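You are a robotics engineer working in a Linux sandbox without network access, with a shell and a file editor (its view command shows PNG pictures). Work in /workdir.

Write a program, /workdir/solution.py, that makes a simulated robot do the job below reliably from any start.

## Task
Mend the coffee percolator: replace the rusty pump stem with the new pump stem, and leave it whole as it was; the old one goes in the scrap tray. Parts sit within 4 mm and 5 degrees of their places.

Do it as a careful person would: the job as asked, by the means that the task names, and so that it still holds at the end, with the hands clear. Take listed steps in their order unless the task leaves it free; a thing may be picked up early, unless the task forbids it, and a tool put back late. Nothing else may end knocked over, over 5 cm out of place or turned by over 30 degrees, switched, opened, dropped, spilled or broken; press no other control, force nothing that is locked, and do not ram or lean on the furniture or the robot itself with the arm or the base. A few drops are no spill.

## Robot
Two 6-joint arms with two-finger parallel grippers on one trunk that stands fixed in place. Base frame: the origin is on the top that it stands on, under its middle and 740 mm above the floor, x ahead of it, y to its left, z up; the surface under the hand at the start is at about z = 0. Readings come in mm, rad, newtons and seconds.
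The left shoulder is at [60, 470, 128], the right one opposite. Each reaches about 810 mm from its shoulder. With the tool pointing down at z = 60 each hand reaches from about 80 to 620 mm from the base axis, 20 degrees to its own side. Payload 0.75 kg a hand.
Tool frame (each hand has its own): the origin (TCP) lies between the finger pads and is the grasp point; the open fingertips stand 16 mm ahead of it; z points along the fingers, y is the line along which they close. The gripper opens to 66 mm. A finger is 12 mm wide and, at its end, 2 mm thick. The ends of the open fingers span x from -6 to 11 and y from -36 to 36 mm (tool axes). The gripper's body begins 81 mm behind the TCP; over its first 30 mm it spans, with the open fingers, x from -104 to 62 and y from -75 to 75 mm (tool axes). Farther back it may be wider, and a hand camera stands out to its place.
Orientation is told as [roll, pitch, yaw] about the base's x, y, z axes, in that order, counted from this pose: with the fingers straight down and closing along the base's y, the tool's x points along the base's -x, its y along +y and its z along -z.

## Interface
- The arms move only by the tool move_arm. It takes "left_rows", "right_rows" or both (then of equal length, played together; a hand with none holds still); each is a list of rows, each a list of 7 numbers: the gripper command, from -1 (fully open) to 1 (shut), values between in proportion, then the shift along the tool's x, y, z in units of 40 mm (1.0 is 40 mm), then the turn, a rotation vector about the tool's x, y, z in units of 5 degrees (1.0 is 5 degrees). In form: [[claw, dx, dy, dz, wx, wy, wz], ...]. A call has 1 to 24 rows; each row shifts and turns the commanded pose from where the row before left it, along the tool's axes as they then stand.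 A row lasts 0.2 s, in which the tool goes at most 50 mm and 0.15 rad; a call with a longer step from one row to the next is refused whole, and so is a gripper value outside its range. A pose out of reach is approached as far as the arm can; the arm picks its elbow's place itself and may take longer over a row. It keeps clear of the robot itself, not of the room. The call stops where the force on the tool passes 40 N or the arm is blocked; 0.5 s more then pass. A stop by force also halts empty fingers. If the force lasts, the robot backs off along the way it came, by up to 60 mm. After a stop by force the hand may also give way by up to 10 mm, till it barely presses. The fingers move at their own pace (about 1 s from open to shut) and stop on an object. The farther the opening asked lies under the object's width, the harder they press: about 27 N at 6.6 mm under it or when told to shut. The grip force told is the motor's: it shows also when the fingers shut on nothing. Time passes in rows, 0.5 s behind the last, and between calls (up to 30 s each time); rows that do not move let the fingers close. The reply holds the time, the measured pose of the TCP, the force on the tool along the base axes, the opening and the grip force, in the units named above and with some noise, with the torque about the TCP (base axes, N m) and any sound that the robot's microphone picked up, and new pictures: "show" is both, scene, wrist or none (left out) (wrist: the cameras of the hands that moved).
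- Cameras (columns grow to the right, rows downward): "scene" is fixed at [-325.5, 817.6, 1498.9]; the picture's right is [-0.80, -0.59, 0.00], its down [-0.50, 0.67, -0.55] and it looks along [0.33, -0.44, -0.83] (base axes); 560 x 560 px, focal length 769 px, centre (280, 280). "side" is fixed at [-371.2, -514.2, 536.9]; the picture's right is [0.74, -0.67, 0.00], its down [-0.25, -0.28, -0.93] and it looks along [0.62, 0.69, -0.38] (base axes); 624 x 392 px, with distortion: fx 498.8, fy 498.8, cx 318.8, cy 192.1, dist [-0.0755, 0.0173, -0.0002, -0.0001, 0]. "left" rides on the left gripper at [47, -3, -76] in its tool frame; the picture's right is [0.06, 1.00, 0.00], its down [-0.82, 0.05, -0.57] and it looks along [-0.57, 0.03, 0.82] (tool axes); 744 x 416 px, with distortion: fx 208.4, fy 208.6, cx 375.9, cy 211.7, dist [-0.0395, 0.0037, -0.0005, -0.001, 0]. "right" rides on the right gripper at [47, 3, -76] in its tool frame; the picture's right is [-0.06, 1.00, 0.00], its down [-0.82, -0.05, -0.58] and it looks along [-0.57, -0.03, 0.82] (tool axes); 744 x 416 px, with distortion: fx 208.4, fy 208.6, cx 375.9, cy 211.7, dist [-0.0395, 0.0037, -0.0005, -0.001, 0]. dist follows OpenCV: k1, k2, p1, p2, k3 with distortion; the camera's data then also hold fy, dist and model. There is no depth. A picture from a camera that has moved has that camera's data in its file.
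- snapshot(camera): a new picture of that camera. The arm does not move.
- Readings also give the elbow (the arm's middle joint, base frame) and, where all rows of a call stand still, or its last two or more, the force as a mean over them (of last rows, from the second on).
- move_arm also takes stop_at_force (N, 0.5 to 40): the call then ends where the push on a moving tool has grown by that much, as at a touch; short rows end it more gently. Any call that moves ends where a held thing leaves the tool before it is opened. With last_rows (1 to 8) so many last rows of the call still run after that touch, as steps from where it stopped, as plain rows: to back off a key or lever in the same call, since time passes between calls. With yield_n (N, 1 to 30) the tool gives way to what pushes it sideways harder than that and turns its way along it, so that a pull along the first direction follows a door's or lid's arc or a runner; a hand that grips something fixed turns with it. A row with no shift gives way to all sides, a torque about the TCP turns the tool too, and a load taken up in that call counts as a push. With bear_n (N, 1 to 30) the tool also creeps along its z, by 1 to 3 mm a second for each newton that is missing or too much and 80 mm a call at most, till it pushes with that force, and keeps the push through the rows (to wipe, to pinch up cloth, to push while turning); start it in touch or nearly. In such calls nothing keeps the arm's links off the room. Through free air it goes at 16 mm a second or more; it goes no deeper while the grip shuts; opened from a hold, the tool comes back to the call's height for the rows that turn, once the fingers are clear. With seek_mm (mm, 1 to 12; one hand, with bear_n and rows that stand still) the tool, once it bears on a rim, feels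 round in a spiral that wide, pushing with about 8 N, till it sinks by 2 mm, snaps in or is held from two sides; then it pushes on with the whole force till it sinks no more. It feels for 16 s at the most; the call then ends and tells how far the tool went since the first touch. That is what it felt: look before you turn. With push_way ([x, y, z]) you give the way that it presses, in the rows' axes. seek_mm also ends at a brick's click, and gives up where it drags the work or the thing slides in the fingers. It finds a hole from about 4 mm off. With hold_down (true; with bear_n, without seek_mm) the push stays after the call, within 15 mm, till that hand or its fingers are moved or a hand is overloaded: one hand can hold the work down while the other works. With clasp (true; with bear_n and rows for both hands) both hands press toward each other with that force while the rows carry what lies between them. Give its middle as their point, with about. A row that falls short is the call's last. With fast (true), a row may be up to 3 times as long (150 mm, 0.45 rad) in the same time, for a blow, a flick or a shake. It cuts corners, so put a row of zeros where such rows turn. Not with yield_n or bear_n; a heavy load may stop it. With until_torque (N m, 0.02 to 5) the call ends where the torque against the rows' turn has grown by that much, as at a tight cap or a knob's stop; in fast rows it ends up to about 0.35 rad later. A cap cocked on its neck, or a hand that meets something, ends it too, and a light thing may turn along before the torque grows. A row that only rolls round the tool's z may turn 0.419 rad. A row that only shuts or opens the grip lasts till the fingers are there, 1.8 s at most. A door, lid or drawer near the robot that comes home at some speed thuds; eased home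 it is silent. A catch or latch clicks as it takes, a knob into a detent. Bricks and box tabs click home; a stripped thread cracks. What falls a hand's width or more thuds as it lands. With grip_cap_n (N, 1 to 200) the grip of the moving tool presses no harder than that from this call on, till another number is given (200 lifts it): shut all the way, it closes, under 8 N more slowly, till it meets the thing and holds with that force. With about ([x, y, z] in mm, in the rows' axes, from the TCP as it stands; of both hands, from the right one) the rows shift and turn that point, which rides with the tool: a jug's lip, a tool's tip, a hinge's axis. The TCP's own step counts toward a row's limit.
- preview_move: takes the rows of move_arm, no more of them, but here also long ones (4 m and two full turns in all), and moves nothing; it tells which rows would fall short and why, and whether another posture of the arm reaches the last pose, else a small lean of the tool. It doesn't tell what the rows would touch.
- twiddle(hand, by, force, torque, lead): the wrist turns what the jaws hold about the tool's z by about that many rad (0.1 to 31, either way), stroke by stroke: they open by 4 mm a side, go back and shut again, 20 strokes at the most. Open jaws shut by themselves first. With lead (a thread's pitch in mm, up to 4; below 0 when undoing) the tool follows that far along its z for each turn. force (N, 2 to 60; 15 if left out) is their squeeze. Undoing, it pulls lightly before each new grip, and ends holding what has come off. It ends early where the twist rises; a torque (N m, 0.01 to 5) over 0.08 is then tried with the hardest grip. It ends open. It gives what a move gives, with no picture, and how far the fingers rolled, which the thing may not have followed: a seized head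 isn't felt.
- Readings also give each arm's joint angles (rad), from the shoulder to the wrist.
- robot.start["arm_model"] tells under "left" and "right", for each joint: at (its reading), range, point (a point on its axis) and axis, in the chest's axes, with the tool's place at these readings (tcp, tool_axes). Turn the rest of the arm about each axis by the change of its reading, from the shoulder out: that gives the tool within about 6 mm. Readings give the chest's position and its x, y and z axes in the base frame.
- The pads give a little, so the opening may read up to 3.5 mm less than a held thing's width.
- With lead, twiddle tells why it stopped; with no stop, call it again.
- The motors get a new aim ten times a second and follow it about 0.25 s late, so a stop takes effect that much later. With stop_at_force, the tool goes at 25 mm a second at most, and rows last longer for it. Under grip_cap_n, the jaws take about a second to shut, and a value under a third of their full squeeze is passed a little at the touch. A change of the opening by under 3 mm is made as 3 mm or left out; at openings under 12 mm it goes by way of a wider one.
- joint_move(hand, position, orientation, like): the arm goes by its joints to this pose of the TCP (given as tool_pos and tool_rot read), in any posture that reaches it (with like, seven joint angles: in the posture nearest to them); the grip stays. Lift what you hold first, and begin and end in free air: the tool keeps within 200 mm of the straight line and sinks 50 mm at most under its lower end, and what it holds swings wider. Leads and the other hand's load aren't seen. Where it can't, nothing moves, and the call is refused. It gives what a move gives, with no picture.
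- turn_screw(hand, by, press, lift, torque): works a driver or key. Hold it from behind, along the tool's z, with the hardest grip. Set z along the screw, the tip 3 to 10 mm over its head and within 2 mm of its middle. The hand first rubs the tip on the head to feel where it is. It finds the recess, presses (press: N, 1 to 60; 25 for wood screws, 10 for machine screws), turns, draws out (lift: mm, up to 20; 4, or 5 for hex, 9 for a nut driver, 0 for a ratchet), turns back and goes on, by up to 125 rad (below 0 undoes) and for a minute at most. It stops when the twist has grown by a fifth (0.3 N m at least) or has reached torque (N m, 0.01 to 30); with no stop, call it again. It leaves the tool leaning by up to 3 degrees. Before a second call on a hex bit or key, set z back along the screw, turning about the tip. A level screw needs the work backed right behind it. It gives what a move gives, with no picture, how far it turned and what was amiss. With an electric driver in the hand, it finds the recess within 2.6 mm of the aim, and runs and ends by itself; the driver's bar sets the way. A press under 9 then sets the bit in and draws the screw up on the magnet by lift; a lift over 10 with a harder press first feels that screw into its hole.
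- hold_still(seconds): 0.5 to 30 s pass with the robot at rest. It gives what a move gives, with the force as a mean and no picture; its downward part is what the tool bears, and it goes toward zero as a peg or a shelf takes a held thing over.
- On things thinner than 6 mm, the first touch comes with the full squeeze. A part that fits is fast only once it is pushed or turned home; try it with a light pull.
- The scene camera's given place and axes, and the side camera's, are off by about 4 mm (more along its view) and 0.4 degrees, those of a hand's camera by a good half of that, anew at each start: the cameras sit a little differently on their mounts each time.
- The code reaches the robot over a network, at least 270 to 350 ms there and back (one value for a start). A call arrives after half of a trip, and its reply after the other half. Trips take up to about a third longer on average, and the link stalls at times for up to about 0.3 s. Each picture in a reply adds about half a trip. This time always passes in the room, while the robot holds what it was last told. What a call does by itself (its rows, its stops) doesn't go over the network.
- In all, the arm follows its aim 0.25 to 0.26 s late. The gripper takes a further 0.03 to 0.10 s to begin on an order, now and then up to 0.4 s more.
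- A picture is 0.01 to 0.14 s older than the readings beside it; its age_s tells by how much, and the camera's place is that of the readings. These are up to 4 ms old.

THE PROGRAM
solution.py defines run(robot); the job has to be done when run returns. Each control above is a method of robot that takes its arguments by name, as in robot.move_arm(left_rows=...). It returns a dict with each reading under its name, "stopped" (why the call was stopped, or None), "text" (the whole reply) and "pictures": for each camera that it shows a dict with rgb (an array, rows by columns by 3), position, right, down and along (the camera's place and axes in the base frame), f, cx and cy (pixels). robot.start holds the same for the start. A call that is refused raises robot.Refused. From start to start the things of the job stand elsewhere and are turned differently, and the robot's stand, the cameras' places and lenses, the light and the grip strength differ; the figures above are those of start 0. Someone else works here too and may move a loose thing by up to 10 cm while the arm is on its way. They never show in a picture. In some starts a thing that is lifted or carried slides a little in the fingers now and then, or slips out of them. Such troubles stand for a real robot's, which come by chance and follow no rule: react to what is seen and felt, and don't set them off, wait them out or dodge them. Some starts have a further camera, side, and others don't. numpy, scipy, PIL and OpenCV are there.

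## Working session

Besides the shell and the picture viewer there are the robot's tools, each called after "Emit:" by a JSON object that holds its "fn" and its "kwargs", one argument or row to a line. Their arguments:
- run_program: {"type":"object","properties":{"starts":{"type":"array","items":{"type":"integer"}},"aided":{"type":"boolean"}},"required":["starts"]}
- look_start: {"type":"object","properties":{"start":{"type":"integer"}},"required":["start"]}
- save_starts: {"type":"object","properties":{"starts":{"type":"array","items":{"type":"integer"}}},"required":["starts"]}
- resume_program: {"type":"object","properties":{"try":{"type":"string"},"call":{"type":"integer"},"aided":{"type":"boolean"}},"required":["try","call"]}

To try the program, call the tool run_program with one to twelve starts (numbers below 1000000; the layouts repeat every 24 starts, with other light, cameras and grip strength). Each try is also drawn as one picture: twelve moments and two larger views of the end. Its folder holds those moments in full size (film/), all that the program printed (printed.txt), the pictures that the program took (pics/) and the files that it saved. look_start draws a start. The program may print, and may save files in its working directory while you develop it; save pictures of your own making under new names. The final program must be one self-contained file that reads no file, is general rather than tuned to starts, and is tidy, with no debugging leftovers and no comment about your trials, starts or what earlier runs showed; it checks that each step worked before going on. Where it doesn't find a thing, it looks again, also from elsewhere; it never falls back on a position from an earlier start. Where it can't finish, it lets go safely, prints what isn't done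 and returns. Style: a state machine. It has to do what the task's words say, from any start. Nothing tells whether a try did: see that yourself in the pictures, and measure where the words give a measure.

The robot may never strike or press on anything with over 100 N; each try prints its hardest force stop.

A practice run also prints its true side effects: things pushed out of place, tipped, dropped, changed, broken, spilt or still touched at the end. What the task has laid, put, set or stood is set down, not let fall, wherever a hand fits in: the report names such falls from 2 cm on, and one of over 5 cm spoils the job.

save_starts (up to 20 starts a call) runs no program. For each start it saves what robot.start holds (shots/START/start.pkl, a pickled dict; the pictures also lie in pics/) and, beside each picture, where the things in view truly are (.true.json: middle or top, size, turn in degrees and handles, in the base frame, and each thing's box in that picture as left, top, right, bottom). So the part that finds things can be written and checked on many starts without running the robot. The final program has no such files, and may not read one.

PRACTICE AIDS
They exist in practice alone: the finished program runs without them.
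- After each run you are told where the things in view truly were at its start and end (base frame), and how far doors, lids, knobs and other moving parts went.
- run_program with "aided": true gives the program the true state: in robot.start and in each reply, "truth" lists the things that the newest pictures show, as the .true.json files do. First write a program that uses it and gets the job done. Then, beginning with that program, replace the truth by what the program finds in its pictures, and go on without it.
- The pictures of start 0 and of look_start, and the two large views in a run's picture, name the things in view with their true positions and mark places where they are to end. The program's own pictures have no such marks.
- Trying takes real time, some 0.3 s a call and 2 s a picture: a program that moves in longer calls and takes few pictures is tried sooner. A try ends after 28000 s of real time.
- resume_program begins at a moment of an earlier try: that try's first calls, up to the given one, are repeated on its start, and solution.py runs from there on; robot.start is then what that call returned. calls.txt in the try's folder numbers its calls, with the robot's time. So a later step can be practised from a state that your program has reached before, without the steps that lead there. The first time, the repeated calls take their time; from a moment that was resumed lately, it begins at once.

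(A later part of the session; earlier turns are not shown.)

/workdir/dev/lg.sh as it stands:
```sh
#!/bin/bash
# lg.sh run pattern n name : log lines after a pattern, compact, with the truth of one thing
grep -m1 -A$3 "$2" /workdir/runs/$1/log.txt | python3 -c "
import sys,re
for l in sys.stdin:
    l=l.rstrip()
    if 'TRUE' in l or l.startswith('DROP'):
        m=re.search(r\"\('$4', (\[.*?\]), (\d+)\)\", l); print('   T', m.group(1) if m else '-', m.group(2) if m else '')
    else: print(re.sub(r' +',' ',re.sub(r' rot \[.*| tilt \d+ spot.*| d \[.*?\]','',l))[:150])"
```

```bash
cd /workdir; sed -n 1,330p src/40_job.py
```

```text
# ---------------------------------------------------------------- the job

State = Enum("State", "SURVEY PLAN SEARCH TAKE PARK SCRAP FIT INSPECT GATHER STAND RECOVER FINISH END")
SWINGS = (0, 20, -20, 40, -40, 65, -65, 90, -90)
SWEEP = [(170, -130), (170, 130), (370, 0), (370, -230), (370, 230), (370, -460), (370, 460), (10, -220), (10, 220)]
TRUNK = (-10.0, 0.0, 45.0, 900.0)
TRAY_FLOOR = 4.0
FREE_AIR = 240.0  # a height of the TCP at which the hand can turn any way
MOST_VIEWS = 14  # how many pictures are kept for the map of the table
WIDE_LOOK, FIRST_LOOK, NEXT_LOOK = Slack(130, 6, 4), Slack(50, 6, 4), Slack(10, 2, 2)


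class Job:
    """A state machine: each state's method does one step, checks it and names the next state."""

    def __init__(self, robot):
        self.robot = robot
        self.arms = [Arm(robot, "left"), Arm(robot, "right")]
        self.pot = Thing("pot", POT, 108, pot_score)
        self.tray = Thing("scrap tray", None, 110, tray_score)
        self.lid = Part("lid", LID, 55, where=Where.POT, colour="blue", fallen=FALLEN_LID,
                        seat=118, mouth=125, grip=39, width=27.9, opening=56, seated=True)
        self.spreader = Part("spreader", SPREADER, 45, where=Where.POT, fallen=FALLEN_SPREADER,
                             seat=100, mouth=122, grip=21.5, width=18.6, opening=38)
        self.basket = Part("basket", BASKET, 44, where=Where.POT, fallen=FALLEN_BASKET,
                           seat=60, mouth=122, grip=40, width=16.3, opening=34)
        self.old = Part("rusty stem", STEM, 25, where=Where.POT, colour="rust", fallen=FALLEN_STEM,
                        seat=4, grip=98, width=8.1, opening=32)
        self.new = Part("new stem", STEM, 25, stem_score, fallen=FALLEN_STEM,
                        seat=4, mouth=30, grip=98, width=8.1, opening=38)
        self.parts = [self.lid, self.spreader, self.basket, self.old, self.new]
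        self.views, self.first_round, self.table, self.tray_walls, self.bad_spots = [], [], None, [], []
        self.searches = defaultdict(Search)
        self.arm, self.tilt = self.arms[0], TILTS[0]
        self.part = self.sought = self.spot = self.trouble = None
        self.troubles = 0

    def run(self):
        state = State.SURVEY
        while state is not State.END:
            try:
                state = getattr(self, state.name.lower())()
            except (Trouble, self.robot.Refused) as trouble:
                print(f"Trouble at {state.name}: {trouble}")
                self.trouble, self.troubles = trouble, self.troubles + 1
                state = State.RECOVER if self.troubles <= 25 else State.END if state is State.FINISH else State.FINISH
        undone = [] if self.old.where is Where.TRAY else ["the rusty stem is not in the scrap tray"]
        undone += [f"the {part.name} is not in its place" for part in self.parts[::-1]
                   if part is not self.old and not part.seated]
        print("Not done: " + "; ".join(undone) if undone else "Done: the percolator is mended.")

    # -- the states

    def survey(self):
        """Look round with the arms where they start and with the arms out of the way."""
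        self.views = [arm.look() for arm in self.arms]
        self.views += [View(self.robot.start["pictures"][name]) for name in self.room_cameras()]
        self.first_round = self.look_round()
        self.views += self.first_round
        return State.PLAN

    def plan(self):
        """Choose the next part, the hand for it and where it goes."""
        part = self.part = self.next_part()
        if part is None:
            return State.FINISH
        self.sought = next((t for t in (self.pot, self.tray, self.new, part) if t.where is Where.LOST), None)
        if self.sought:
            return State.SEARCH
        if self.table is None:
            self.table, self.views = Table(self.views, (self.pot, self.tray, self.new)), []
        held = part.where is Where.HAND
        if held and part.gathered:
            return State.STAND
        if part.where in (Where.TABLE, Where.TRAY) and not part.stands():
            if part.pose.lean() > TOPPLED or self.best_hand(self.all_hands(), [part.pose])[0] > 100:
                return State.GATHER
        hands = [(self.arm, self.tilt)] if held else self.all_hands()
        source = [] if held else [part.pose]
        if part is self.old:
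            goal, then = upright(self.tray.pose.foot, TRAY_FLOOR), State.SCRAP
        elif self.old.where is Where.TRAY and not (held and part.failures % 3 == 2):
            goal, then = upright(self.pot.pose.foot, part.seat), State.FIT
        else:
            goal, then = None, State.PARK
        if goal is not None:
            easiest = self.best_hand(self.all_hands(), [goal])[0]
            if easiest == np.inf:
                print(f"No hand reaches the place of the {part.name}.")
                return State.FINISH
            cost, arm, tilt = self.best_hand(hands, source + [goal])
            if cost == np.inf or not held and tilt > max(26, easiest + 6):
                self.spot, then = self.free_spot(self.arms, self.tilt if held else 26), State.PARK
                cost, arm, tilt = self.best_hand(hands, source + [upright(self.spot)])
        else:
            cost, arm, tilt = self.best_hand(hands, source)
            self.spot = self.free_spot([arm], tilt)
        if cost == np.inf:
            raise Trouble(f"no hand reaches the {part.name}")
        self.arm, self.tilt = arm, tilt
        return then if held else State.TAKE

    def search(self):
        """Look for a thing at the next of its likely places, from close by."""
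        thing = self.sought
        search = self.searches[thing]
        while not search.leads:
            if search.rounds == 5:
                print(f"The {thing.name} is nowhere that a hand could take it from.")
                return State.FINISH
            search.rounds += 1
            search.leads = self.likely_places(thing, search.rounds)
        place, *search.leads = search.leads
        search.tried += (place,)
        arm = self.view_place(place, loaded_first=search.rounds == 1)
        if arm:
            view = self.look(arm)
            if self.table is None:
                self.views = self.views[:MOST_VIEWS] + [view]
            if not self.recognise(arm, view, thing, place):
                hints = self.hints(thing, [(view, None)], 0.4)
                hints = [p for p in hints if apart(search.tried, p).min() > 45 and apart(place, p) < 260]
                search.leads = hints[:len(search.tried) < 8 * search.rounds] + search.leads
        return State.PLAN

    def take(self):
        """Close in on the part, looking three times, grip it and lift it."""
        arm, part = self.arm, self.part
        planned = part.pose
        self.clear_way(arm)
        arm.set_opening(part.opening)
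        above = planned.point(part.grip + 75)
        arm.travel(at_height(above, max(above[2], 150)), self.stance(arm, self.tilt, planned)[1], over=210)
        self.see(part, FIRST_LOOK)
        if apart(part.pose.foot, planned.foot) > 30:
            return State.PLAN
        axes = self.stance(arm, self.tilt, part.pose)[1]
        for rise in (46, 22):
            arm.nudge(part.pose.point(part.grip + rise) - arm.tcp, axes)
            self.see(part, NEXT_LOOK)
        arm.glide(np.zeros(3), Pose(part.pose.point(part.grip), part.pose.axis))
        grasp = squeezed(arm.to_hand(part.pose))
        if abs(arm.grip(0) - part.width) > 2.5:
            arm.grip(part.opening)
            raise Missing(part)
        part.pose = part.grasp = grasp
        part.where, part.seated, part.gathered, part.score, arm.loaded = Where.HAND, False, False, None, True
        self.searches.clear()
        arm.rise(self.carry_height())
        self.look(arm)
        part.grasp = part.pose
        return State.PLAN

    def park(self):
        """Stand the part on the chosen spot of the table."""
        self.set_down(upright(self.spot), Where.TABLE)
        return State.PLAN

    def scrap(self):
        """Stand the rusty stem in the middle of the tray."""
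        arm, planned = self.arm, self.tray.pose.foot
        axes = self.upright_axes(upright(planned, TRAY_FLOOR))
        self.clear_way(arm)
        arm.travel(arm.viewpoint(planned, axes, self.carry_height()), axes, self.carry_height(), pace=25.0)
        if not self.recognise(arm, self.look(arm), self.tray, planned):
            raise Missing(self.tray)
        if apart(self.tray.pose.foot, planned) < 35:
            self.set_down(upright(self.tray.pose.foot, TRAY_FLOOR), Where.TRAY)
        return State.PLAN

    def fit(self):
        """Lower the part into the pot, over the stem where it goes on one, and let go when it sits."""
        arm, part = self.arm, self.part
        seat = upright(self.pot.pose.foot, part.seat)
        self.clear_way(arm)
        axes = self.upright_axes(seat)
        arm.travel(at_height(seat.foot, CLEAR) - axes @ part.pose.foot, axes, self.carry_height(), pace=25.0)
        self.see_pot_past_part()
        if apart(self.pot.pose.foot, seat.foot) > 35:
            return State.PLAN
        for height in (100, 60) if part is self.new else (part.mouth + 15,):
            arm.glide(part.pose.foot, self.way_in(height), self.upright_axes(seat))
            if height > 90 and part is not self.lid:
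                self.see_rim(arm, self.look(arm), Slack(4, 1, 0.05), least=70)
        arm.glide(part.pose.foot, self.way_in(part.mouth + 3), within=0.7)
        if part in (self.basket, self.spreader):
            if arm.feel_down(13):
                raise Trouble(f"the {part.name} did not find the stem")
            arm.glide(part.pose.foot, Pose(self.pot.pose.point(part.seat + 3), UP), within=1.0)
        self.touch_down(self.pot.pose.point(part.seat)[2], 7 if part is self.new else 3.5)
        self.let_go(Where.POT)
        return State.INSPECT

    def inspect(self):
        """Measure how the part sits in the pot; one that is off is taken out and fitted again."""
        part = self.part
        self.see(part, Slack(8, 3, 3))
        seat = self.pot.pose.point(part.seat)
        off = max(apart(part.pose.point(height), seat) for height in (0, part.shape.height))
        allowed = 2.6 if part.failures < 2 else 3.6
        part.seated = max(off, abs(part.pose.foot[2] - seat[2])) < allowed and part.pose.lean() < allowed
        if not part.seated:
            raise Trouble(f"the {part.name} sits {off:.1f} mm off")
        return State.PLAN

    def gather(self):
        """Pick up a part that has fallen over, from the side."""
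        part = self.part
        holds = list(islice(filter(self.can_stand, self.side_holds()[:40]), part.failures % 4 + 1))
        if not holds:
            raise Missing(part, "cannot be picked up as it seems to lie")
        arm, point, axes = holds[-1]
        self.arm = arm
        self.clear_way(arm)
        arm.set_opening(part.fallen.opening)
        arm.hang(point, FREE_AIR)
        arm.travel(point - 90 * axes[:, 2], axes, over=FREE_AIR)
        for back, slack in ((45, Slack(30, 10, 8)), (25, Slack(10, 4, 4))):
            before = part.pose
            self.see(part, slack)
            swing = turn_onto(before.axis, part.pose.axis)
            point = part.shape.middle(part.pose) + swing @ (point - part.shape.middle(before))
            axes = swing @ axes
            tcp = self.off_the_table(point, axes)
            arm.nudge(tcp - back * axes[:, 2] - arm.tcp, axes)
        arm.glide(np.zeros(3), Pose(tcp, -axes[:, 2]))
        grasp = squeezed(arm.to_hand(part.pose), part.fallen.flat)
        if arm.grip(0) < SHUT:
            arm.grip(part.fallen.opening)
            arm.nudge(-40 * axes[:, 2])
            arm.hang(arm.tcp, FREE_AIR)
            part.failures += 1
            raise Missing(part, "got away from the fingers")
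        part.pose, part.where, part.gathered, arm.loaded = grasp, Where.HAND, True, True
        self.searches.clear()
        arm.rise(arm.tcp[2] + 60)
        arm.hang(arm.tcp, FREE_AIR)
        return State.PLAN

    def stand(self):
        """Put a gathered part down as nearly upright as the hand can, and let it settle."""
        arm, part = self.arm, self.part
        spot = self.free_spot([arm], TILTS[0])
        self.bad_spots.append(spot)
        ways = self.ways_to_stand(arm, part.pose, spot)
        if not ways:
            raise Trouble(f"the {part.name} cannot be stood up there")
        tcp, axes = ways[part.failures % min(len(ways), 4)]
        self.clear_way(arm)
        arm.hang(spot, FREE_AIR)
        arm.travel(tcp + (arm.floor + 25) * UP, axes, over=FREE_AIR, pace=25.0)
        if not arm.feel_down(45, 6.0):
            raise Trouble(f"nothing bears the {part.name}")
        self.bad_spots.pop()
        arm.grip(part.fallen.opening)
        part.pose, part.where, part.failures = upright(spot), Where.LOST, 0
        arm.nudge(-55 * axes[:, 2])
        arm.rise(FREE_AIR)
        arm.hang(spot, FREE_AIR)
        return State.PLAN

    def recover(self):
        """After trouble: find out what the hand holds, get it up into free air, and note what has to be sought."""
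        arm, part = self.arm, self.part
        if isinstance(self.trouble, Missing):
            self.trouble.thing.where = Where.LOST
        elif part:
            part.failures += 1
        if part and part.where is Where.HAND:
            arm.loaded = arm.grip(0) >= SHUT
            if not arm.loaded:
                part.pose, part.where, part.failures = upright(arm.from_hand(part.pose).foot), Where.LOST, 0
                arm.grip(part.width + 16)
        arm.rise(self.carry_height() if arm.loaded else 210)
        if arm.axes[2, 2] > -0.7:
            arm.hang(arm.tcp, FREE_AIR)
        if arm.loaded:
            self.look(arm)
        return State.PLAN

    def finish(self):
        """Put down what is still held and take the hands clear."""
        self.troubles = np.inf
        self.bad_spots.clear()
        if self.arm.loaded:
            spot = self.free_spot([self.arm], self.tilt)
            if self.part.gathered:
                self.arm.hang(spot, FREE_AIR)
            else:
                self.arm.travel(at_height(spot, self.carry_height()), self.upright_axes(upright(spot)), self.carry_height())
            self.arm.feel_down(FREE_AIR + 30)
            self.arm.grip(self.part.opening)
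        for arm in self.arms:
            arm.go_home()
        return State.END

    # -- choosing

    def next_part(self):
        if self.old.where is not Where.TRAY:
            return next((part for part in self.parts[:3] if not part.stands()), self.old)
        return next((part for part in (self.new, self.basket, self.spreader, self.lid) if not part.seated), None)

    def all_hands(self):
        return [(arm, tilt) for arm in self.arms for tilt in TILTS]

    def best_hand(self, hands, poses):
        """The cost, arm and tilt with which the part is best handled at all these poses."""
        costs = [tilt + sum(self.stance(arm, tilt, p)[0] + apart(p.foot, arm.shoulder) / 200 for p in poses)
                 for arm, tilt in hands]
        return min(costs), *hands[int(np.argmin(costs))]

    def others(self):
        """The things that stand on the table, but for the part in question."""
        return [t for t in (self.pot, self.tray, *self.parts) if t.where is Where.TABLE and t is not self.part]

    def posts_near(self, place, handle=True):
        """What the hand has to keep clear of, as upright posts; the pot's handle may stand out to any side."""
        posts = [TRUNK, *self.table.posts[apart(self.table.posts, place) < 260]]
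        for thing in self.others():
            x, y, _ = thing.pose.foot
            if thing is self.pot and apart(place, thing.pose.foot) < 55:
                posts += [(x + dx, y + dy, 2, POT.height) for dx, dy, _ in circle(52, 48)]
            elif thing is self.tray:
                posts += [(*wall, 4, 30) for wall in self.tray_walls]
            else:
                radius = 12 if thing.shape is STEM else thing.spread if handle else thing.shape.radius
                posts.append((x, y, radius, thing.shape.height))
```

```bash
cd /workdir; sed -n 331,800p src/40_job.py
```

```text
        return np.array(posts)

    def stance(self, arm, tilt, pose):
        """The cost and the tool axes of the best way to hold the part at this pose."""
        part, posts, best = self.part, self.posts_near(pose.foot), (np.inf, None)
        tcp = pose.point(part.grip)
        posts = np.r_[posts, [(0, 0, 2000, part.shape.lowest(pose) - 8)]]
        lean = np.eye(3) if part.shape is STEM else turn_onto(UP, pose.axis)
        for swing in SWINGS:
            axes = lean @ arm.attitude(pose.foot, tilt, swing)
            if arm.reaches(tcp, axes) and arm.reaches(at_height(tcp, CLEAR + part.grip), axes):
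                cost = abs(swing) / 4 + 2 * max(8 - clearance(tcp, axes, part.opening, posts), 0)
                best = min(best, (cost, axes), key=lambda b: b[0])
            if best[0] <= abs(swing) / 4:
                break
        return best if best[1] is not None else (np.inf, arm.attitude(pose.foot, tilt))

    def off_the_table(self, point, axes):
        """The TCP for pinching the fallen part at this point, raised so far that the hand clears the table."""
        part = self.part
        table = np.array([(0, 0, 2000, part.shape.lowest(part.pose) - 1)])
        return point + max(2 - clearance(point, axes, part.fallen.opening, table), 0) * UP

    def side_holds(self):
        """The ways to pinch the fallen part, the best first: each as the arm, the point and the tool axes."""
        part, pose, holds = self.part, self.part.pose, []
        hard, soft = (self.posts_near(part.shape.middle(pose), handle) for handle in (False, True))
        for out, (radius, height), slant, sign in product(pose.place(circle(1.0, 24)) - pose.foot, part.fallen.pinches,
                                                          part.fallen.slants, (1, -1)):
            tangent = np.cross(pose.axis, out)
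            z = turn(np.radians(slant) * tangent) @ -out
            y = sign * (np.cross(z, tangent) if part.fallen.flat else tangent)
            point, axes = pose.point(height) + radius * out, np.c_[np.cross(y, z), y, z]
            tcp = self.off_the_table(point, axes)
            path = [tcp - back * z for back in (0, 45, 90)]
            if z[2] > -0.5 or tcp[2] - point[2] > 14 or min(clearance(p, axes, part.fallen.opening, hard) for p in path) < 0:
                continue
            cost = 2 * max(10 - clearance(tcp, axes, part.fallen.opening, hard), 0) + tcp[2] - point[2]
            cost += 0.3 * max(-clearance(tcp, axes, part.fallen.opening, soft), 0) + 6 * part.fallen.pinches.index((radius, height))
            cost += 0.15 * abs(slant) if part.fallen.flat else 0.3 * slant + 6 * (axes[:, 0] @ pose.axis > 0)
            for arm in self.arms:
                if all(arm.reaches(p, axes) for p in (*path, at_height(path[-1], FREE_AIR))):
                    twist = Rotation.from_matrix(arm.attitude(point, 10).T @ axes).magnitude()
                    holds.append((cost + 6 * twist + apart(point, arm.shoulder) / 100, (arm, point, axes)))
        return [hold for _, hold in sorted(holds, key=lambda hold: hold[0])]

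    def can_stand(self, hold):
        """Whether the fallen part could be stood up from this hold."""
        (arm, point, axes), pose = hold, self.part.pose
        grasp = Pose(axes.T @ (pose.foot - self.off_the_table(point, axes)), axes.T @ pose.axis)
        return bool(self.ways_to_stand(arm, squeezed(grasp, self.part.fallen.flat), self.free_spot([arm], TILTS[0])))

    def ways_to_stand(self, arm, grasp, spot):
        """The TCPs and tool axes with which the gathered part rests on the spot and rights itself, the best first."""
        part, ways = self.part, []
        posts = np.r_[self.posts_near(spot), [(0, 0, 2000, 0)]]
        for tilt, swing, roll in product(range(30, 80, 5), range(-120, 121, 15), (0, 90, -90, 180)):
            axes = arm.attitude(spot, tilt, swing) @ turn(np.radians(roll) * UP)
            pose = Pose(axes @ grasp.foot, axes @ grasp.axis)
            tcp = at_height(spot - part.shape.middle(pose), -part.shape.lowest(pose))
            path = (tcp, tcp - 55 * axes[:, 2], at_height(tcp, FREE_AIR))
            if pose.lean() < part.fallen.tipping and all(arm.reaches(p, axes) for p in path):
                gap = min(clearance(p, axes, part.fallen.opening, posts) for p in path)
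                twist = Rotation.from_matrix(arm.attitude(spot, 10).T @ axes).magnitude()
                ways += [(pose.lean() + 2 * max(12 - gap, 0) + 6 * twist, (tcp, axes))] * bool(gap > 2)
        return [way for _, way in sorted(ways, key=lambda way: way[0])]

    def free_spot(self, arms, tilt):
        """A clear place on the table for the part, which these arms reach."""
        part, table = self.part, self.table
        places, low = table.places, part.shape is not STEM
        start = self.arm.tcp if part.where is Where.HAND else part.pose.foot
        gaps = [table.bare_round - part.spread - 30, places[:, 0] - 110, apart(places, (0, 0)) - 160]
        gaps += [apart(places, arm.shoulder) - 235 for arm in self.arms]
        gaps += [apart(places, spot) - 80 for spot in self.bad_spots]
        way = np.min([table.openness(start + share * (places - start)) for share in np.linspace(0.3, 1, 8)], 0)
        costs = 4 * np.maximum(140 - table.openness(places), 0) + 8 * np.maximum(90 - way, 0)
        costs += np.max([apart(places, arm.shoulder) for arm in arms], 0) * (0.5 if len(arms) == 1 else 3)
        costs += apart(places, start) * (len(arms) == 1)
        for thing in self.others():
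            gaps.append(apart(places, thing.pose.foot) - thing.spread - part.spread - 20)
            tall = thing.shape in (POT, STEM) and low
            costs += 6 * np.maximum((60 if tall else 20) - gaps[-1], 0)
        fitting = np.min(gaps, 0) > 0
        for place in places[fitting][np.argsort(costs[fitting])]:
            tcp = at_height(place, CLEAR + part.grip)
            if all(arm.reaches(tcp, arm.attitude(place, tilt if arm is self.arm else 26)) for arm in arms):
                return place
        raise Trouble(f"there is no clear place for the {part.name}")

    # -- finding

    def room_cameras(self):
        return [name for name in ("scene", "side") if name in self.robot.start["pictures"]]

    def look_round(self):
        for arm in self.arms:
            arm.go_home()
        views = [View(self.robot.snapshot(camera=name)["pictures"][name]) for name in self.room_cameras()]
        return views + [self.look(arm) for arm in self.arms]

    def likely_places(self, thing, search_round):
        """Where the thing was last; where a look round suggests; all over the table; then the first two again."""
        if search_round in (1, 4):
            return [] if thing.pose is None else [thing.pose.foot] + [self.pot.pose.foot] * (thing.score is None)
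        if search_round == 3:
            return [np.array([x, y, 0.0]) for x, y in SWEEP]
        if thing.pose is None and search_round == 2:
            return self.hints(thing, [(view, None) for view in self.views], 0.3)[:4]
        return self.hints(thing, zip(self.look_round(), self.first_round), 0.3)[:4]

    def hints(self, thing, views, least):
        """Places that look like the thing, the likeliest first. Each view comes with an earlier one like it, or None."""
        places = grid((250, 0), 620, max(7, thing.spread / 8) if thing.score else 12)
        places = places[(abs(places[:, 0] - 260) < 420) & (apart(places, (0, 0)) > 75)]
        known = [other for other in self.others() if other not in (self.tray, thing)]
        for other in known:
            places = places[apart(places, other.pose.foot) > other.shape.radius + 10]
        if thing.score:
            scores = [thing.score(view, places) for view, _ in views]
        else:
            places = places[self.table.openness(places) > 0]
            discs = [(at_height(other.pose.foot, max(height, 20)), UP, radius + 8)
                     for other in known for height, radius in other.shape.solids]
            score = partial(litter_score, places=places, colour=thing.colour, discs=discs)
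            scores = [score(view) - (np.maximum(score(earlier), 0) if earlier else 0) for view, earlier in views]
        found = [peak for of_view in scores for peak in peaks(places, of_view, least, 90)]
        found = [place for _, place in sorted(found, key=lambda peak: -peak[0])]
        return [place for k, place in enumerate(found) if all(apart(place, other) > 60 for other in found[:k])]

    def view_place(self, place, loaded_first):
        """Bring a hand's camera over a place; returns its arm, or None if none gets there."""
        for tilt in TILTS:
            for arm in sorted(self.arms, key=lambda a: (a.loaded != loaded_first, apart(a.shoulder, place))):
                axes, z = arm.attitude(place, tilt), self.carry_height() if arm.loaded else 260
                tcp = arm.viewpoint(at_height(place, 60), axes, z) + 60 * arm.loaded * axes[:, 1]
                if arm.reaches(tcp, axes) and clearance(tcp, axes, FULL_OPENING, np.array([TRUNK])) > 0:
                    self.clear_way(arm)
                    if not arm.loaded:
                        arm.set_opening(FULL_OPENING)
                    arm.travel(tcp, axes, over=z)
                    return arm
        return None

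    def recognise(self, arm, view, thing, place):
        """Tell whether the picture shows the thing near place, and note how it stands."""
        if thing is self.pot:
            return self.see_rim(arm, view, WIDE_LOOK, place=place, least=45 if arm.loaded else 70)
        if thing is self.tray:
            corners = tray_corners(view, place)
            if corners is not None:
                thing.pose, thing.where = upright(corners.mean(0)), Where.TABLE
                self.tray_walls = np.linspace(corners, np.roll(corners, 1, 0), 16, endpoint=False).reshape(-1, 2)
            return corners is not None
        floor = at_height(place, arm.floor)
        seen = sight(view, thing.shape, [upright(place, arm.floor)], WIDE_LOOK)
        if not (self.is_sighted(thing, seen) and seen.pose.lean() < LEANING and self.could_be(thing, view, seen.pose)):
            if thing.pose is not None and apart(place, self.pot.pose.foot) < 150 and self.find_in_pot(arm, view, thing):
                return True
            if thing.grasp is None:
                return False
            seen = sight(view, thing.fallen.shape, thing.shape.resting(floor, thing.fallen.leans), Slack(48, 8, 8))
            if seen.support < 0.72 or seen.points < 70 or not self.could_be(thing, view, seen.pose):
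                return False
        thing.pose = seen.pose if seen.pose.lean() >= LEANING else upright(seen.pose.foot, seen.pose.foot[2])
        ends = [(thing.pose.foot, thing.spread), (thing.pose.point(thing.shape.height), 5)][:1 + (thing.pose.lean() > 0)]
        thing.where = Where.TRAY if all(in_tray(view, *end) for end in ends) else Where.TABLE
        return True

    def find_in_pot(self, arm, view, part):
        """Tell whether the part is in the pot or on it, perhaps askew."""
        self.see_rim(arm, view, Slack(20, 4, 0.05), least=45)
        stem = part.shape is STEM
        heights = [part.seat] if stem else np.arange(part.seat, 137, 6)
        guesses = [pose for z in heights for pose in leaning(Pose(self.pot.pose.point(z), UP), (8, 16, 24), 0)]
        seen = sight(view, STEM_IN_POT if stem else part.shape, guesses, Slack(36, 0.5 if stem else 4, 4))
        if not self.is_sighted(part, seen) or apart(seen.pose.foot, self.pot.pose.foot) > 55:
            return False
        part.pose, part.where = seen.pose, Where.POT
        return True

    def is_sighted(self, part, seen):
        return seen.support > 0.7 and seen.points > 40 and (seen.holes > 30 or not part.shape.holes)

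    def could_be(self, part, view, pose):
        """Whether what shows at this pose has the part's colour, rests on the table and is no other known thing."""
        share, shown = view.share(part.colour, part.shape.inside(pose))
        others = [t for t in (self.pot, *self.parts) if t.where in (Where.TABLE, Where.TRAY) and t is not part]
        return (share > 0.22 * max(shown, 0.5) and abs(part.shape.lowest(pose)) < 30
                and all(apart(t.shape.middle(t.pose), part.shape.middle(pose)) > 0.8 * t.shape.radius for t in others))

    # -- seeing from close by

    def look(self, arm):
        """A picture from a hand. If that holds a part, measure how it sits there and mask it."""
        view, part = arm.look(), self.part
        if arm.loaded and not part.gathered:
            grasp = arm.from_hand(part.grasp)
            seen = sight(view, part.shape, [grasp], Slack(4, 1.5, 2))
            if seen.support < 0.75:
                turns = [turn(np.radians(angle) * arm.axes[:, 1]) for angle in (0, -6, 6, -12, 12, -19, 19, -27, 27)]
                guesses = [Pose(arm.tcp + t @ (grasp.point(-slide) - arm.tcp), t @ grasp.axis)
                           for slide in range(-4, 29, 4) for t in turns]
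                slid = sight(view, part.shape, guesses, Slack(6, 2.5, 3))
                if slid.support > max(seen.support + 0.1, 0.6):
                    seen, part.grasp = slid, arm.to_hand(slid.pose)
            if seen.support > 0.6:
                part.pose = arm.to_hand(seen.pose)
            pose = arm.from_hand(part.pose)
            view.discs = part.shape.discs(pose, 2.0)
        return view

    def see_rim(self, arm, view, slack, least, place=None):
        """Measure the pot by its rim, or by the lid while that is on; tells whether enough of it showed."""
        foot = at_height(self.pot.pose.foot if place is None else place, arm.floor)
        shape, height = (LID, self.lid.seat) if self.lid.seated else (POT, 0)
        seen = sight(view, shape, [Pose(foot + height * UP, UP)], slack)
        if seen.support < 0.76 or seen.points < least:
            return False
        pose = arm.level(view, seen.pose, height) if slack.lean > 1 and seen.points > 100 else seen.pose
        self.move_pot(upright(pose.foot, pose.foot[2] - height))
        return True

    def move_pot(self, pose):
        for part in self.parts:
            if part.where is Where.POT:
                old = part.pose or Pose(pose.point(part.seat), UP)
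                part.pose = Pose(old.foot + pose.foot - (self.pot.pose or pose).foot, old.axis)
        self.pot.pose, self.pot.where = pose, Where.TABLE

    def see_pot_past_part(self):
        """Measure the pot from over it. Where the held part hides the rim, look past it from either side."""
        arm = self.arm
        if self.part is not self.lid and self.see_rim(arm, self.look(arm), Slack(25, 4, 0.05), least=70):
            return
        found, across = [], unit(arm.axes[:, 1] * (1, 1, 0))
        for shift in (48, -96):
            arm.nudge(shift * across)
            if not self.see_rim(arm, self.look(arm), Slack(25, 1, 0.05), least=45):
                raise Missing(self.pot)
            found.append(self.pot.pose.foot)
        if apart(*found) > 15:
            raise Missing(self.pot)
        self.move_pot(Pose(np.mean(found, 0), UP))
        arm.nudge((self.pot.pose.foot - arm.from_hand(self.part.pose).foot) * (1, 1, 0))

    def see(self, part, slack):
        """Measure a part that stands in the pot or on the table, from over it."""
        arm = self.arm
        view = arm.look()
        if part.stands():
            height = TRAY_FLOOR if part.where is Where.TRAY else 0.0
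            seen = sight(view, part.shape, [upright(part.pose.foot, arm.floor + height)], slack)
            if not self.is_sighted(part, seen) or seen.pose.lean() > LEANING or not self.could_be(part, view, seen.pose):
                raise Missing(part)
            part.pose = arm.level(view, seen.pose, height)
        elif part.where is Where.POT:
            rim = part is self.lid and not part.seated or self.see_rim(arm, view, slack, least=60)
            if part.shape is STEM:
                seen = sight(view, STEM_IN_POT, [part.pose], Slack(10, 0.5, 2))
            else:
                seen = sight(view, part.shape, [part.pose], slack._replace(reach=min(slack.reach, 20)))
            if not self.is_sighted(part, seen):
                raise Missing(part if rim else self.pot)
            part.pose = seen.pose
        else:
            seen = sight(view, part.fallen.shape, leaning(part.pose, [slack.lean], part.shape.height / 2), slack)
            if seen.support < 0.65 or seen.points < 35:
                raise Missing(part)
            part.pose = seen.pose
        return view

    # -- handling

    def clear_way(self, arm):
        for other in self.arms:
            if other is not arm:
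                other.go_home()

    def carry_height(self):
        return CLEAR + np.linalg.norm(self.part.pose.foot)

    def upright_axes(self, pose):
        """Tool axes that hold the part upright at this pose."""
        axes = self.stance(self.arm, self.tilt, pose)[1]
        return turn_onto(axes @ self.part.pose.axis, UP) @ axes

    def way_in(self, height):
        """The line down which the part goes in: that of the stem's tip where it is threaded on it, else the pot's."""
        under = {self.basket: self.new, self.spreader: self.basket}.get(self.part)
        middle = under.pose.point(self.part.mouth - under.seat) if under else self.pot.pose.foot
        return upright(middle, self.pot.pose.point(height)[2])

    def touch_down(self, level, allowed):
        """Lower the part till something bears it, which has to be at about this level."""
        arm, part = self.arm, self.part
        for force in (6.0, 12.0):
            if not arm.feel_down(max(arm.from_hand(part.pose).foot[2] - level, 0) + 18, force):
                raise Trouble(f"nothing bears the {part.name}")
            if arm.from_hand(part.pose).foot[2] - level > allowed:
                self.look(arm)
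            if arm.from_hand(part.pose).foot[2] - level <= allowed:
                return
        raise Trouble(f"the {part.name} rests on something")

    def let_go(self, where):
        arm, part = self.arm, self.part
        foot = arm.from_hand(part.pose).foot
        arm.grip(part.width + 16)
        self.searches.clear()
        part.pose, part.where = upright(foot, self.pot.pose.point(part.seat)[2] if where is Where.POT else foot[2]), where
        arm.rise(foot[2] + part.shape.height + 55)

    def set_down(self, pose, where):
        """Stand the part on the table or in the tray, and see that it stands there."""
        arm, part = self.arm, self.part
        axes = self.upright_axes(pose)
        self.clear_way(arm)
        arm.travel(pose.point(40) - axes @ part.pose.foot, axes, self.carry_height(), pace=25.0)
        self.bad_spots.append(pose.foot)
        self.touch_down(pose.foot[2] + arm.floor, 12)
        self.bad_spots.pop()
        self.let_go(where)
        view = self.see(part, Slack(14, 4, 3))
        part.where = Where.TRAY if in_tray(view, part.pose.foot, part.spread) else Where.TABLE


def run(robot):
    Job(robot).run()
```

```bash
cd /workdir; ls runs | tail -12; ls runs/016_start39 | head -20; dev/lg.sh 016_start39 ^DROP 120 rustystem
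```

```text
014_start34
014_start35
015_start36
015_start37
015_start38
015_start39
016_start36
016_start38
016_start39
016_start40
016_start41
016_start42
calls.txt
f_001.pkl
f_002.pkl
f_003.pkl
f_004.pkl
f_005.pkl
f_006.pkl
f_007.pkl
f_008.pkl
f_009.pkl
f_010.pkl
f_011.pkl
f_012.pkl
f_013.pkl
f_014.pkl
f_015.pkl
f_016.pkl
f_017.pkl
f_018.pkl
f_019.pkl
   T [205, 12, 15] 100
   T [205, 12, 15] 100
Trouble at PARK: dropped on purpose
>> RECOVER rusty stem right
 c82 t155.3 r n2 tcp [205.3 -32. 252.9] lag [0.6 0.8 0.6] F [-3.9 -8.8 -3.8] w 0.0
 c83 t156.7 r n2 tcp [205.4 -31.9 252.9] lag [0.7 0.9 0.6] F [-3. -9.1 -4.8] w 24.1
   T [205, 12, 15] 100
>> SEARCH rusty stem right
 c84 t158.1 r n3 tcp [193.4 -82.3 256.4] lag [ 1.7 2.9 -3.6] F [ 4.1 12.5 5.4] w 66.0
 #034 pic31 STEM r130 g1 sup 0.62 n 75 h 0 foot [202.9 -35.4 2.7] lean [-4.4 -2.6]
 #035 pic31 STEM_FALLEN r48 g188 sup 0.85 n 105 h 0 foot [203.1 -45.6 25.6] lean [-2.2 56.4]
   T [205, 12, 15] 100
>> GATHER rusty stem right
 c86 t167.8 r n12 tcp [ 287.8 -471.1 313.5] lag [-2.3 -1.1 -4.4] F [-5. 0.3 -7.1] w 66.0
 c87 t172.5 l n19 tcp [199.2 31.9 233. ] lag [-1. 2.7 -7. ] F [-3.5 12.5 -6.3] w 29.9
 c88 t175.1 l n9 tcp [215.7 64. 90.1] lag [-2.7 0.8 -3.7] F [ 0.5 -1.5 4.2] w 29.9
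 #036 pic32 STEM_FALLEN r30 g9 sup 0.77 n 79 h 0 foot [204.5 -47.5 17.2] lean [-2.3 54.8]
 c90 t178.9 l n6 tcp [213. 47.5 40.8] lag [-0.7 1.9 -2.8] F [ 1. -1.4 4.8] w 29.9
 #037 pic33 STEM_FALLEN r10 g9 sup 0.69 n 67 h 0 foot [198.5 -59.7 16.5] lean [-3.4 54.5]
 c92 t182.4 l n4 tcp [202. 31.1 18.3] lag [ 3.1 7.6 -4.3] F [-2.5 11.7 8.7] w 29.6
 c93 t183.7 l n2 tcp [206.7 21.4 18.1] lag [13.4 10.2 5. ] F [-6.6 29.5 26. ] w 28.9
 !! move_arm ['stops so far: 1, the hardest at 46 N', 'stopped in row 2 (left hand): the force on the tool passed its limit at 46 N (the readings are 
 c94 t185.0 l n2 tcp [207.5 17.1 18.3] lag [0. 0. 0.] F [-1.1 1.5 -1.1] w 29.6
   T [205, 8, 15] 100
Trouble at GATHER: the left arm stopped in row 2 (left hand): the force on the tool passed its limit at 46 N (the readings are from after the stop); t
>> RECOVER rusty stem left
 !! move_arm ['stops so far: 1, the hardest at 46 N']
 c95 t188.6 l n14 tcp [206.7 18.7 198.3] lag [ -0.8 1.6 -11.7] F [-0.2 -1.6 -6.9] w 29.9
   T [205, 8, 15] 100
>> GATHER rusty stem left
 !! move_arm ['stops so far: 1, the hardest at 46 N']
 c96 t192.7 l n7 tcp [196. 15.4 239.9] lag [ 2. 2.8 -0.1] F [-4.3 13.1 -6.5] w 29.9
 !! move_arm ['stops so far: 1, the hardest at 46 N']
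 c97 t195.2 l n9 tcp [212. 41.6 83.5] lag [2. 1.3 5.9] F [-0.3 -1.9 4.9] w 29.9
 !! move_arm ['stops so far: 1, the hardest at 46 N']
 #038 pic34 STEM_FALLEN r30 g9 sup 0.85 n 85 h 0 foot [209.7 -58.3 13.9] lean [-4.4 54.9]
 !! move_arm ['stops so far: 1, the hardest at 46 N']
 c99 t198.7 l n5 tcp [211.4 30.5 36.3] lag [1.5 4.4 0.6] F [-4.3 10. 1.6] w 29.9
 !! move_arm ['stops so far: 1, the hardest at 46 N']
 #039 pic35 STEM_FALLEN r10 g9 sup 0.78 n 80 h 0 foot [206.6 -50.8 19.6] lean [-4.1 55.2]
 !! move_arm ['stops so far: 1, the hardest at 46 N']
 c101 t201.7 l n1 tcp [204.7 27.1 32.3] lag [0.5 1.9 2.8] F [-1.9 5.2 2.5] w 29.9
 !! move_arm ['stops so far: 1, the hardest at 46 N']
 c102 t202.9 l n2 tcp [207. 25.1 20.2] lag [4.2 1.4 5.5] F [ 0.8 -1. 4.7] w 29.9
 !! move_arm ['stops so far: 1, the hardest at 46 N']
 c103 t203.9 l n1 tcp [206.8 25.1 18.2] lag [ 8.7 2.5 11.8] F [ 1.1 3.9 16.8] w 29.2
 !! move_arm ['stops so far: 1, the hardest at 46 N']
 c104 t204.9 l n1 tcp [207.2 24.9 18.1] lag [13.7 3.6 18.8] F [ 0.8 13.5 30.1] w 28.6
 !! move_arm ['stops so far: 2, the hardest at 55 N', 'stopped in row 1 (left hand): the force on the tool passed its limit at 55 N (the readings are 
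 c105 t206.1 l n1 tcp [206.7 24.5 18.1] lag [0. 0. 0.] F [ 0.6 -1.8 3.2] w 29.2
   T [205, 8, 15] 100
Trouble at GATHER: the left arm stopped in row 1 (left hand): the force on the tool passed its limit at 55 N (the readings are from after the stop); t
>> RECOVER rusty stem left
 !! move_arm ['stops so far: 2, the hardest at 55 N']
 c106 t209.7 l n14 tcp [206.3 25.5 200.1] lag [-0.4 1. -9.9] F [ 0. -1.5 -5.3] w 29.9
   T [205, 8, 15] 100
>> GATHER rusty stem left
 !! move_arm ['stops so far: 2, the hardest at 55 N']
 c107 t213.4 l n5 tcp [201.1 25.4 240.4] lag [-0.1 2.9 0.4] F [-3.9 12.4 -6.9] w 29.9
 !! move_arm ['stops so far: 2, the hardest at 55 N']
 c108 t216.5 l n11 tcp [243. 24.4 87.4] lag [ 3.8 -3.3 6. ] F [ 2. -1.8 4.9] w 29.9
 !! move_arm ['stops so far: 2, the hardest at 55 N']
 #040 pic36 STEM_FALLEN r30 g9 sup 0.92 n 92 h 0 foot [211.8 -44.6 15.2] lean [-1.9 57.1]
 !! move_arm ['stops so far: 2, the hardest at 55 N']
 c110 t219.8 l n4 tcp [226.7 28.8 50.1] lag [1.9 0. 1.7] F [-7.1 11.9 0.6] w 29.9
 !! move_arm ['stops so far: 2, the hardest at 55 N']
 #041 pic37 STEM_FALLEN r10 g9 sup 0.89 n 89 h 0 foot [210.9 -46.9 17.5] lean [-2.2 57. ]
 !! move_arm ['stops so far: 2, the hardest at 55 N']
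 c112 t222.6 l n2 tcp [221.2 24.9 40.5] lag [ 4.3 -1.2 3.5] F [ 1.5 -2.4 4. ] w 29.9
 !! move_arm ['stops so far: 2, the hardest at 55 N']
 c113 t223.8 l n2 tcp [213.5 27.2 26.4] lag [ 4.4 -1.3 2.8] F [ 2. -3.6 2.5] w 29.9
 !! move_arm ['stops so far: 2, the hardest at 55 N']
 c114 t224.8 l n1 tcp [209.2 28.9 18.9] lag [ 3.6 -0.6 2. ] F [ 3.4 -6.4 2.3] w 29.9
 !! move_arm ['stops so far: 2, the hardest at 55 N']
 c115 t225.8 l n1 tcp [209.3 28.9 18.6] lag [ 4.8 -0.3 4.7] F [ 4.6 -5.9 8. ] w 29.6
 !! move_arm ['stops so far: 2, the hardest at 55 N']
 c116 t226.8 l n1 tcp [209.4 29. 18.4] lag [6.1 0. 7.4] F [ 7.3 -8.2 10.9] w 29.2
 !! move_arm ['stops so far: 2, the hardest at 55 N']
 c117 t227.8 l n1 tcp [209.5 28.8 18.2] lag [7.5 0.2 9.9] F [ 6.6 -4.3 14.6] w 28.9
 !! move_arm ['stops so far: 2, the hardest at 55 N']
 c118 t228.8 l n1 tcp [209.6 28.8 18.2] lag [ 9.1 0.3 12.4] F [ 4.2 0.3 16.3] w 28.9
 !! move_arm ['stops so far: 2, the hardest at 55 N']
 c119 t229.8 l n1 tcp [209.6 28.8 18.1] lag [10.6 0.5 14.8] F [ 4.5 -0.4 20.5] w 28.6
 !! move_arm ['stops so far: 2, the hardest at 55 N']
 c120 t230.8 l n1 tcp [209.7 28.8 18. ] lag [12.3 0.6 17.1] F [ 4.3 2.7 23.5] w 28.2
 !! move_arm ['stops so far: 2, the hardest at 55 N']
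 c121 t231.8 l n1 tcp [209.6 28.9 18. ] lag [13.8 0.9 19.4] F [ 4.8 2. 25.5] w 28.2
 !! move_arm ['stops so far: 2, the hardest at 55 N']
 c122 t232.8 l n1 tcp [209.6 28.9 18. ] lag [15.3 1.2 21.7] F [-0.7 12.4 26. ] w 28.2
 !! move_arm ['stops so far: 2, the hardest at 55 N']
 c123 t233.8 l n1 tcp [209.8 28.9 17.8] lag [17.1 1.4 23.8] F [ 5.3 6.1 31. ] w 27.9
 !! move_arm ['stops so far: 2, the hardest at 55 N']
 c124 t234.9 l n1 tcp [209.8 28.9 17.8] lag [18.8 1.7 25.9] F [ 6.9 4.2 31.9] w 27.5
 !! move_arm ['stops so far: 2, the hardest at 55 N']
 c125 t235.8 l n1 tcp [209.7 29.1 17.6] lag [20.4 2.1 27.8] F [ 7.3 6.1 37.5] w 27.2
 !! move_arm ['stops so far: 3, the hardest at 55 N', 'stopped in row 1 (left hand): the force on the tool passed its limit at 45 N (the readings are 
 c126 t237.0 l n1 tcp [208.9 28.8 18.1] lag [0. 0. 0.] F [ 0.8 -0.6 3.1] w 29.2
   T [205, 8, 15] 100
Trouble at GATHER: the left arm stopped in row 1 (left hand): the force on the tool passed its limit at 45 N (the readings are from after the stop); t
>> RECOVER rusty stem left
 !! move_arm ['stops so far: 3, the hardest at 55 N']
 c127 t240.7 l n14 tcp [208.9 31. 205.2] lag [ 0. 2.2 -4.8] F [-3.9 8.5 -6.4] w 30.3
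   T [205, 8, 15] 100
>> GATHER rusty stem left
 !! move_arm ['stops so far: 3, the hardest at 55 N']
 c128 t244.6 l n8 tcp [210.5 29.4 233.3] lag [ 2.4 0.8 -6.7] F [ 6.2 -16.9 5.8] w 30.3
 !! move_arm ['stops so far: 3, the hardest at 55 N']
 c129 t247.6 l n11 tcp [250.4 58.3 91.3] lag [2.3 1.8 5.7] F [ 1.4 -0.9 3.4] w 30.3
 !! move_arm ['stops so far: 3, the hardest at 55 N']
 #042 pic38 STEM_FALLEN r30 g9 sup 0.94 n 96 h 0 foot [207.2 -41.1 13.9] lean [-1.3 57.1]
 !! move_arm ['stops so far: 3, the hardest at 55 N']
 c131 t250.9 l n5 tcp [227. 47.5 50.2] lag [3.6 1.4 4. ] F [ 1.2 -1.2 3.8] w 30.3
 !! move_arm ['stops so far: 3, the hardest at 55 N']
 #043 pic39 STEM_FALLEN r10 g9 sup 0.94 n 96 h 0 foot [204.9 -43.4 15.9] lean [-0.9 57. ]
 !! move_arm ['stops so far: 3, the hardest at 55 N']
 c133 t253.7 l n2 tcp [216.2 38.9 37. ] lag [4.6 0.8 3.6] F [ 1.6 -0.7 3.5] w 30.3
 !! move_arm ['stops so far: 3, the hardest at 55 N']
 c134 t254.9 l n2 tcp [208.9 35.7 25.4] lag [4.7 1. 3.9] F [ 2.2 -1.7 5.4] w 30.3
 !! move_arm ['stops so far: 3, the hardest at 55 N']
 c135 t255.9 l n1 tcp [205.8 33.1 19.1] lag [4.9 0.5 3.8] F [2.4 1.4 5.9] w 29.9
 !! move_arm ['stops so far: 3, the hardest at 55 N']
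```

```bash
cd /workdir; cat dev/hook.py; cat dev/lib.py
```

```text
# ================= development hooks (not in the final file)
import pickle as _pk, traceback as _tb, sys as _sys
np.set_printoptions(suppress=True, precision=1, linewidth=220)
_print = print
_log = open('log.txt', 'w')
def print(*a, **k):
    _print(*a, file=_log, flush=True)
    if a and str(a[0]).startswith(('Not done', 'Traceback', 'Done', 'Trouble')): _print(str(a[0]).replace('; the commanded pose is now the measured one', '')[:1500])
_S = dict(n=0, truth=None, t=0, calls=0, k=0)
def _name(shape):
    return next((k for k, v in globals().items() if v is shape and k.isupper()), '?')
_sight = sight
def sight(view, shape, guesses, slack):
    r = _sight(view, shape, guesses, slack)
    _S['k'] += 1; tag = '%03d' % _S['k']
    print(f'   #{tag} pic{getattr(view,"n","?")} {_name(shape)} r{slack.reach:.0f} g{len(guesses)} sup {r.support:.2f} n {r.points} h {r.holes} foot {r.pose.foot} d {r.pose.foot - guesses[0].foot} lean {np.degrees(r.pose.axis[:2])}')
    _pk.dump(dict(n=getattr(view,"n",None), position=view.position, axes=view.axes, clear=np.packbits(view.clear), discs=view.discs, shape=_name(shape), expected=tuple(guesses[0]), guesses=[tuple(g) for g in guesses], slack=tuple(slack), reach=slack.reach, result=tuple(r.pose), support=r.support, truth=_S['truth']), open(f'f_{tag}.pkl', 'wb'))
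    return r
_vinit = View.__init__
def _vi(self, picture, *a, **k):
    _vinit(self, picture, *a, **k)
    if '_n' not in picture:
        _S['n'] += 1; picture['_n'] = _S['n']
        _pk.dump({k: (x if k != 'rgb' else cv2.imencode('.png', np.ascontiguousarray(x))[1]) for k, x in picture.items()}, open('p_%03d.pkl' % _S['n'], 'wb'))
    self.n = picture['_n']
View.__init__ = _vi
def _true():
    return [(x['name'].split()[0][:5]+x['name'].split()[-1][:4], [int(c) for c in x['centre']], x['tilt']) for x in _S['truth'] or [] if 'centre' in x and x['name'] not in ('leaflet',)]
class _Robot:
    def __init__(s, r): s.r = r; s.start = r.start; s.Refused = r.Refused
    def __getattr__(s, name):
        f = getattr(s.r, name)
        def g(**k):
            o = f(**k)
            if name != 'preview_move': _S['calls'] += 1
            if 'truth' in o and o['truth']: _S['truth'] = o['truth']
            if 'time' in o: _S['t'] = o['time']; _S['o'] = o
            extra = [l for l in o['text'].split('\n') if not l.startswith(('time', 'left_', 'right_', 'chest', 'taken', 'truth', 'left joints', 'right joints', 'every row'))]
            if extra or o['stopped']: print('   !!', name, [e[:30] if e.endswith('as far along as the tool got') else e[:400] for e in extra])
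            return o
        return g
_play = Arm.play
def _pl(self, rows, **k):
    try: return _play(self, rows, **k)
    finally:
        if k.get('show') != 'wrist': print(f'  c{_S["calls"]} t{_S["t"]} {self.side[0]} n{len(rows)} tcp {self.tcp} lag {self.tcp - self.aim[0]} F {np.array(_S["o"][self.side + "_wrist_force"])} w {self.opening} rot {np.degrees(Rotation.from_matrix(self.read_axes @ self.aim[1].T).as_rotvec())} skew {np.degrees(Rotation.from_matrix(self.skew).as_rotvec())[:2]}')
Arm.play = _pl
def _wrap(name):
    f = getattr(Job, name)
    def g(self):
        if name != 'plan': print('>>', name.upper(), getattr(self.sought if name == 'search' else self.part, 'name', ''), self.arm.side, 'tilt', self.tilt, 'spot', self.spot)
        try: return f(self)
        finally:
            if name != 'plan' and _S['truth']: print('   TRUE', _true())
    setattr(Job, name, g)
for _n in State:
    if _n.name != 'END': _wrap(_n.name.lower())
_run = run
def run(robot):
    try: _run(_Robot(robot))
    except Exception: print(_tb.format_exc())
    import resource; print('RSS', resource.getrusage(resource.RUSAGE_SELF).ru_maxrss // 1024, 'cpu', resource.getrusage(resource.RUSAGE_SELF).ru_utime)
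import glob, json, pickle, sys, os
from PIL import Image
for _f in sorted(glob.glob('/workdir/src/*.py')): exec(compile(open(_f).read(), _f, 'exec'))
np.set_printoptions(suppress=True, linewidth=200, precision=2)
def pic(f):
    j=json.load(open(f.replace('.png','.json'))); j['rgb']=np.array(Image.open(f).convert('RGB')); return j
def start(s): return pickle.load(open(f'/workdir/shots/{s}/start.pkl','rb'))
def truth(s):
    T={}
    for f in glob.glob(f'/workdir/shots/{s}/pics/*.true.json'):
        for x in json.load(open(f))['things']: T[x['name']]=x
    return T
def rot_of(rpy): return Rotation.from_euler('xyz', rpy).as_matrix() @ np.diag([-1.,1,-1])
def load_fit(run, k):
    d = run if run.startswith('/') else sorted(glob.glob(f'/workdir/runs/{run}*'))[0]
    f = pickle.load(open(f'{d}/f_{k:03d}.pkl','rb'))
    p = pickle.load(open(f'{d}/p_{f["n"]:03d}.pkl','rb')); p['rgb'] = cv2.imdecode(p['rgb'],1)
    v = View(p, f['position'], f['axes'])
    v.clear = np.unpackbits(f['clear'])[:v.clear.size].reshape(v.clear.shape); v.discs = f['discs']
    f['expected'] = Pose(*f['expected']); f['result'] = Pose(*f['result'])
    return v, f
def overlay(view, shape, pose, size=420, gamma=0.7, pad=25):
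    _, px, nr, se, _, seen = outline_in(view, shape, pose)
    lo = np.clip(px.min(0) - pad, 0, None).astype(int); hi = (px.max(0) + pad).astype(int)
    im = (np.clip(view.rgb, 0, 1) ** gamma * 255).astype(np.uint8)[lo[1]:hi[1], lo[0]:hi[0], ::-1]
    z = size / max(im.shape[:2]); im = cv2.resize(im, None, fx=z, fy=z, interpolation=cv2.INTER_CUBIC)
    for p, s in zip((px - lo + 0.5) * z - 0.5, seen):
        if s: cv2.circle(im, (int(p[0] * 8), int(p[1] * 8)), 8, (0, 255, 0), -1, cv2.LINE_AA, 3)
    return im
def sheet(ims, cols, labels=None, out='/workdir/pics/s.png'):
    h = max(i.shape[0] for i in ims); w = max(i.shape[1] for i in ims); rows = -(-len(ims)//cols)
    S = np.zeros((rows*h, min(cols,len(ims))*w, 3), np.uint8)
    for k, i in enumerate(ims):
        r, c = divmod(k, cols); S[r*h:r*h+i.shape[0], c*w:c*w+i.shape[1]] = i
        if labels: cv2.putText(S, str(labels[k]), (c*w+2, r*h+12), 0, 0.42, (255,0,255), 1)
    cv2.imwrite(out, S)
```

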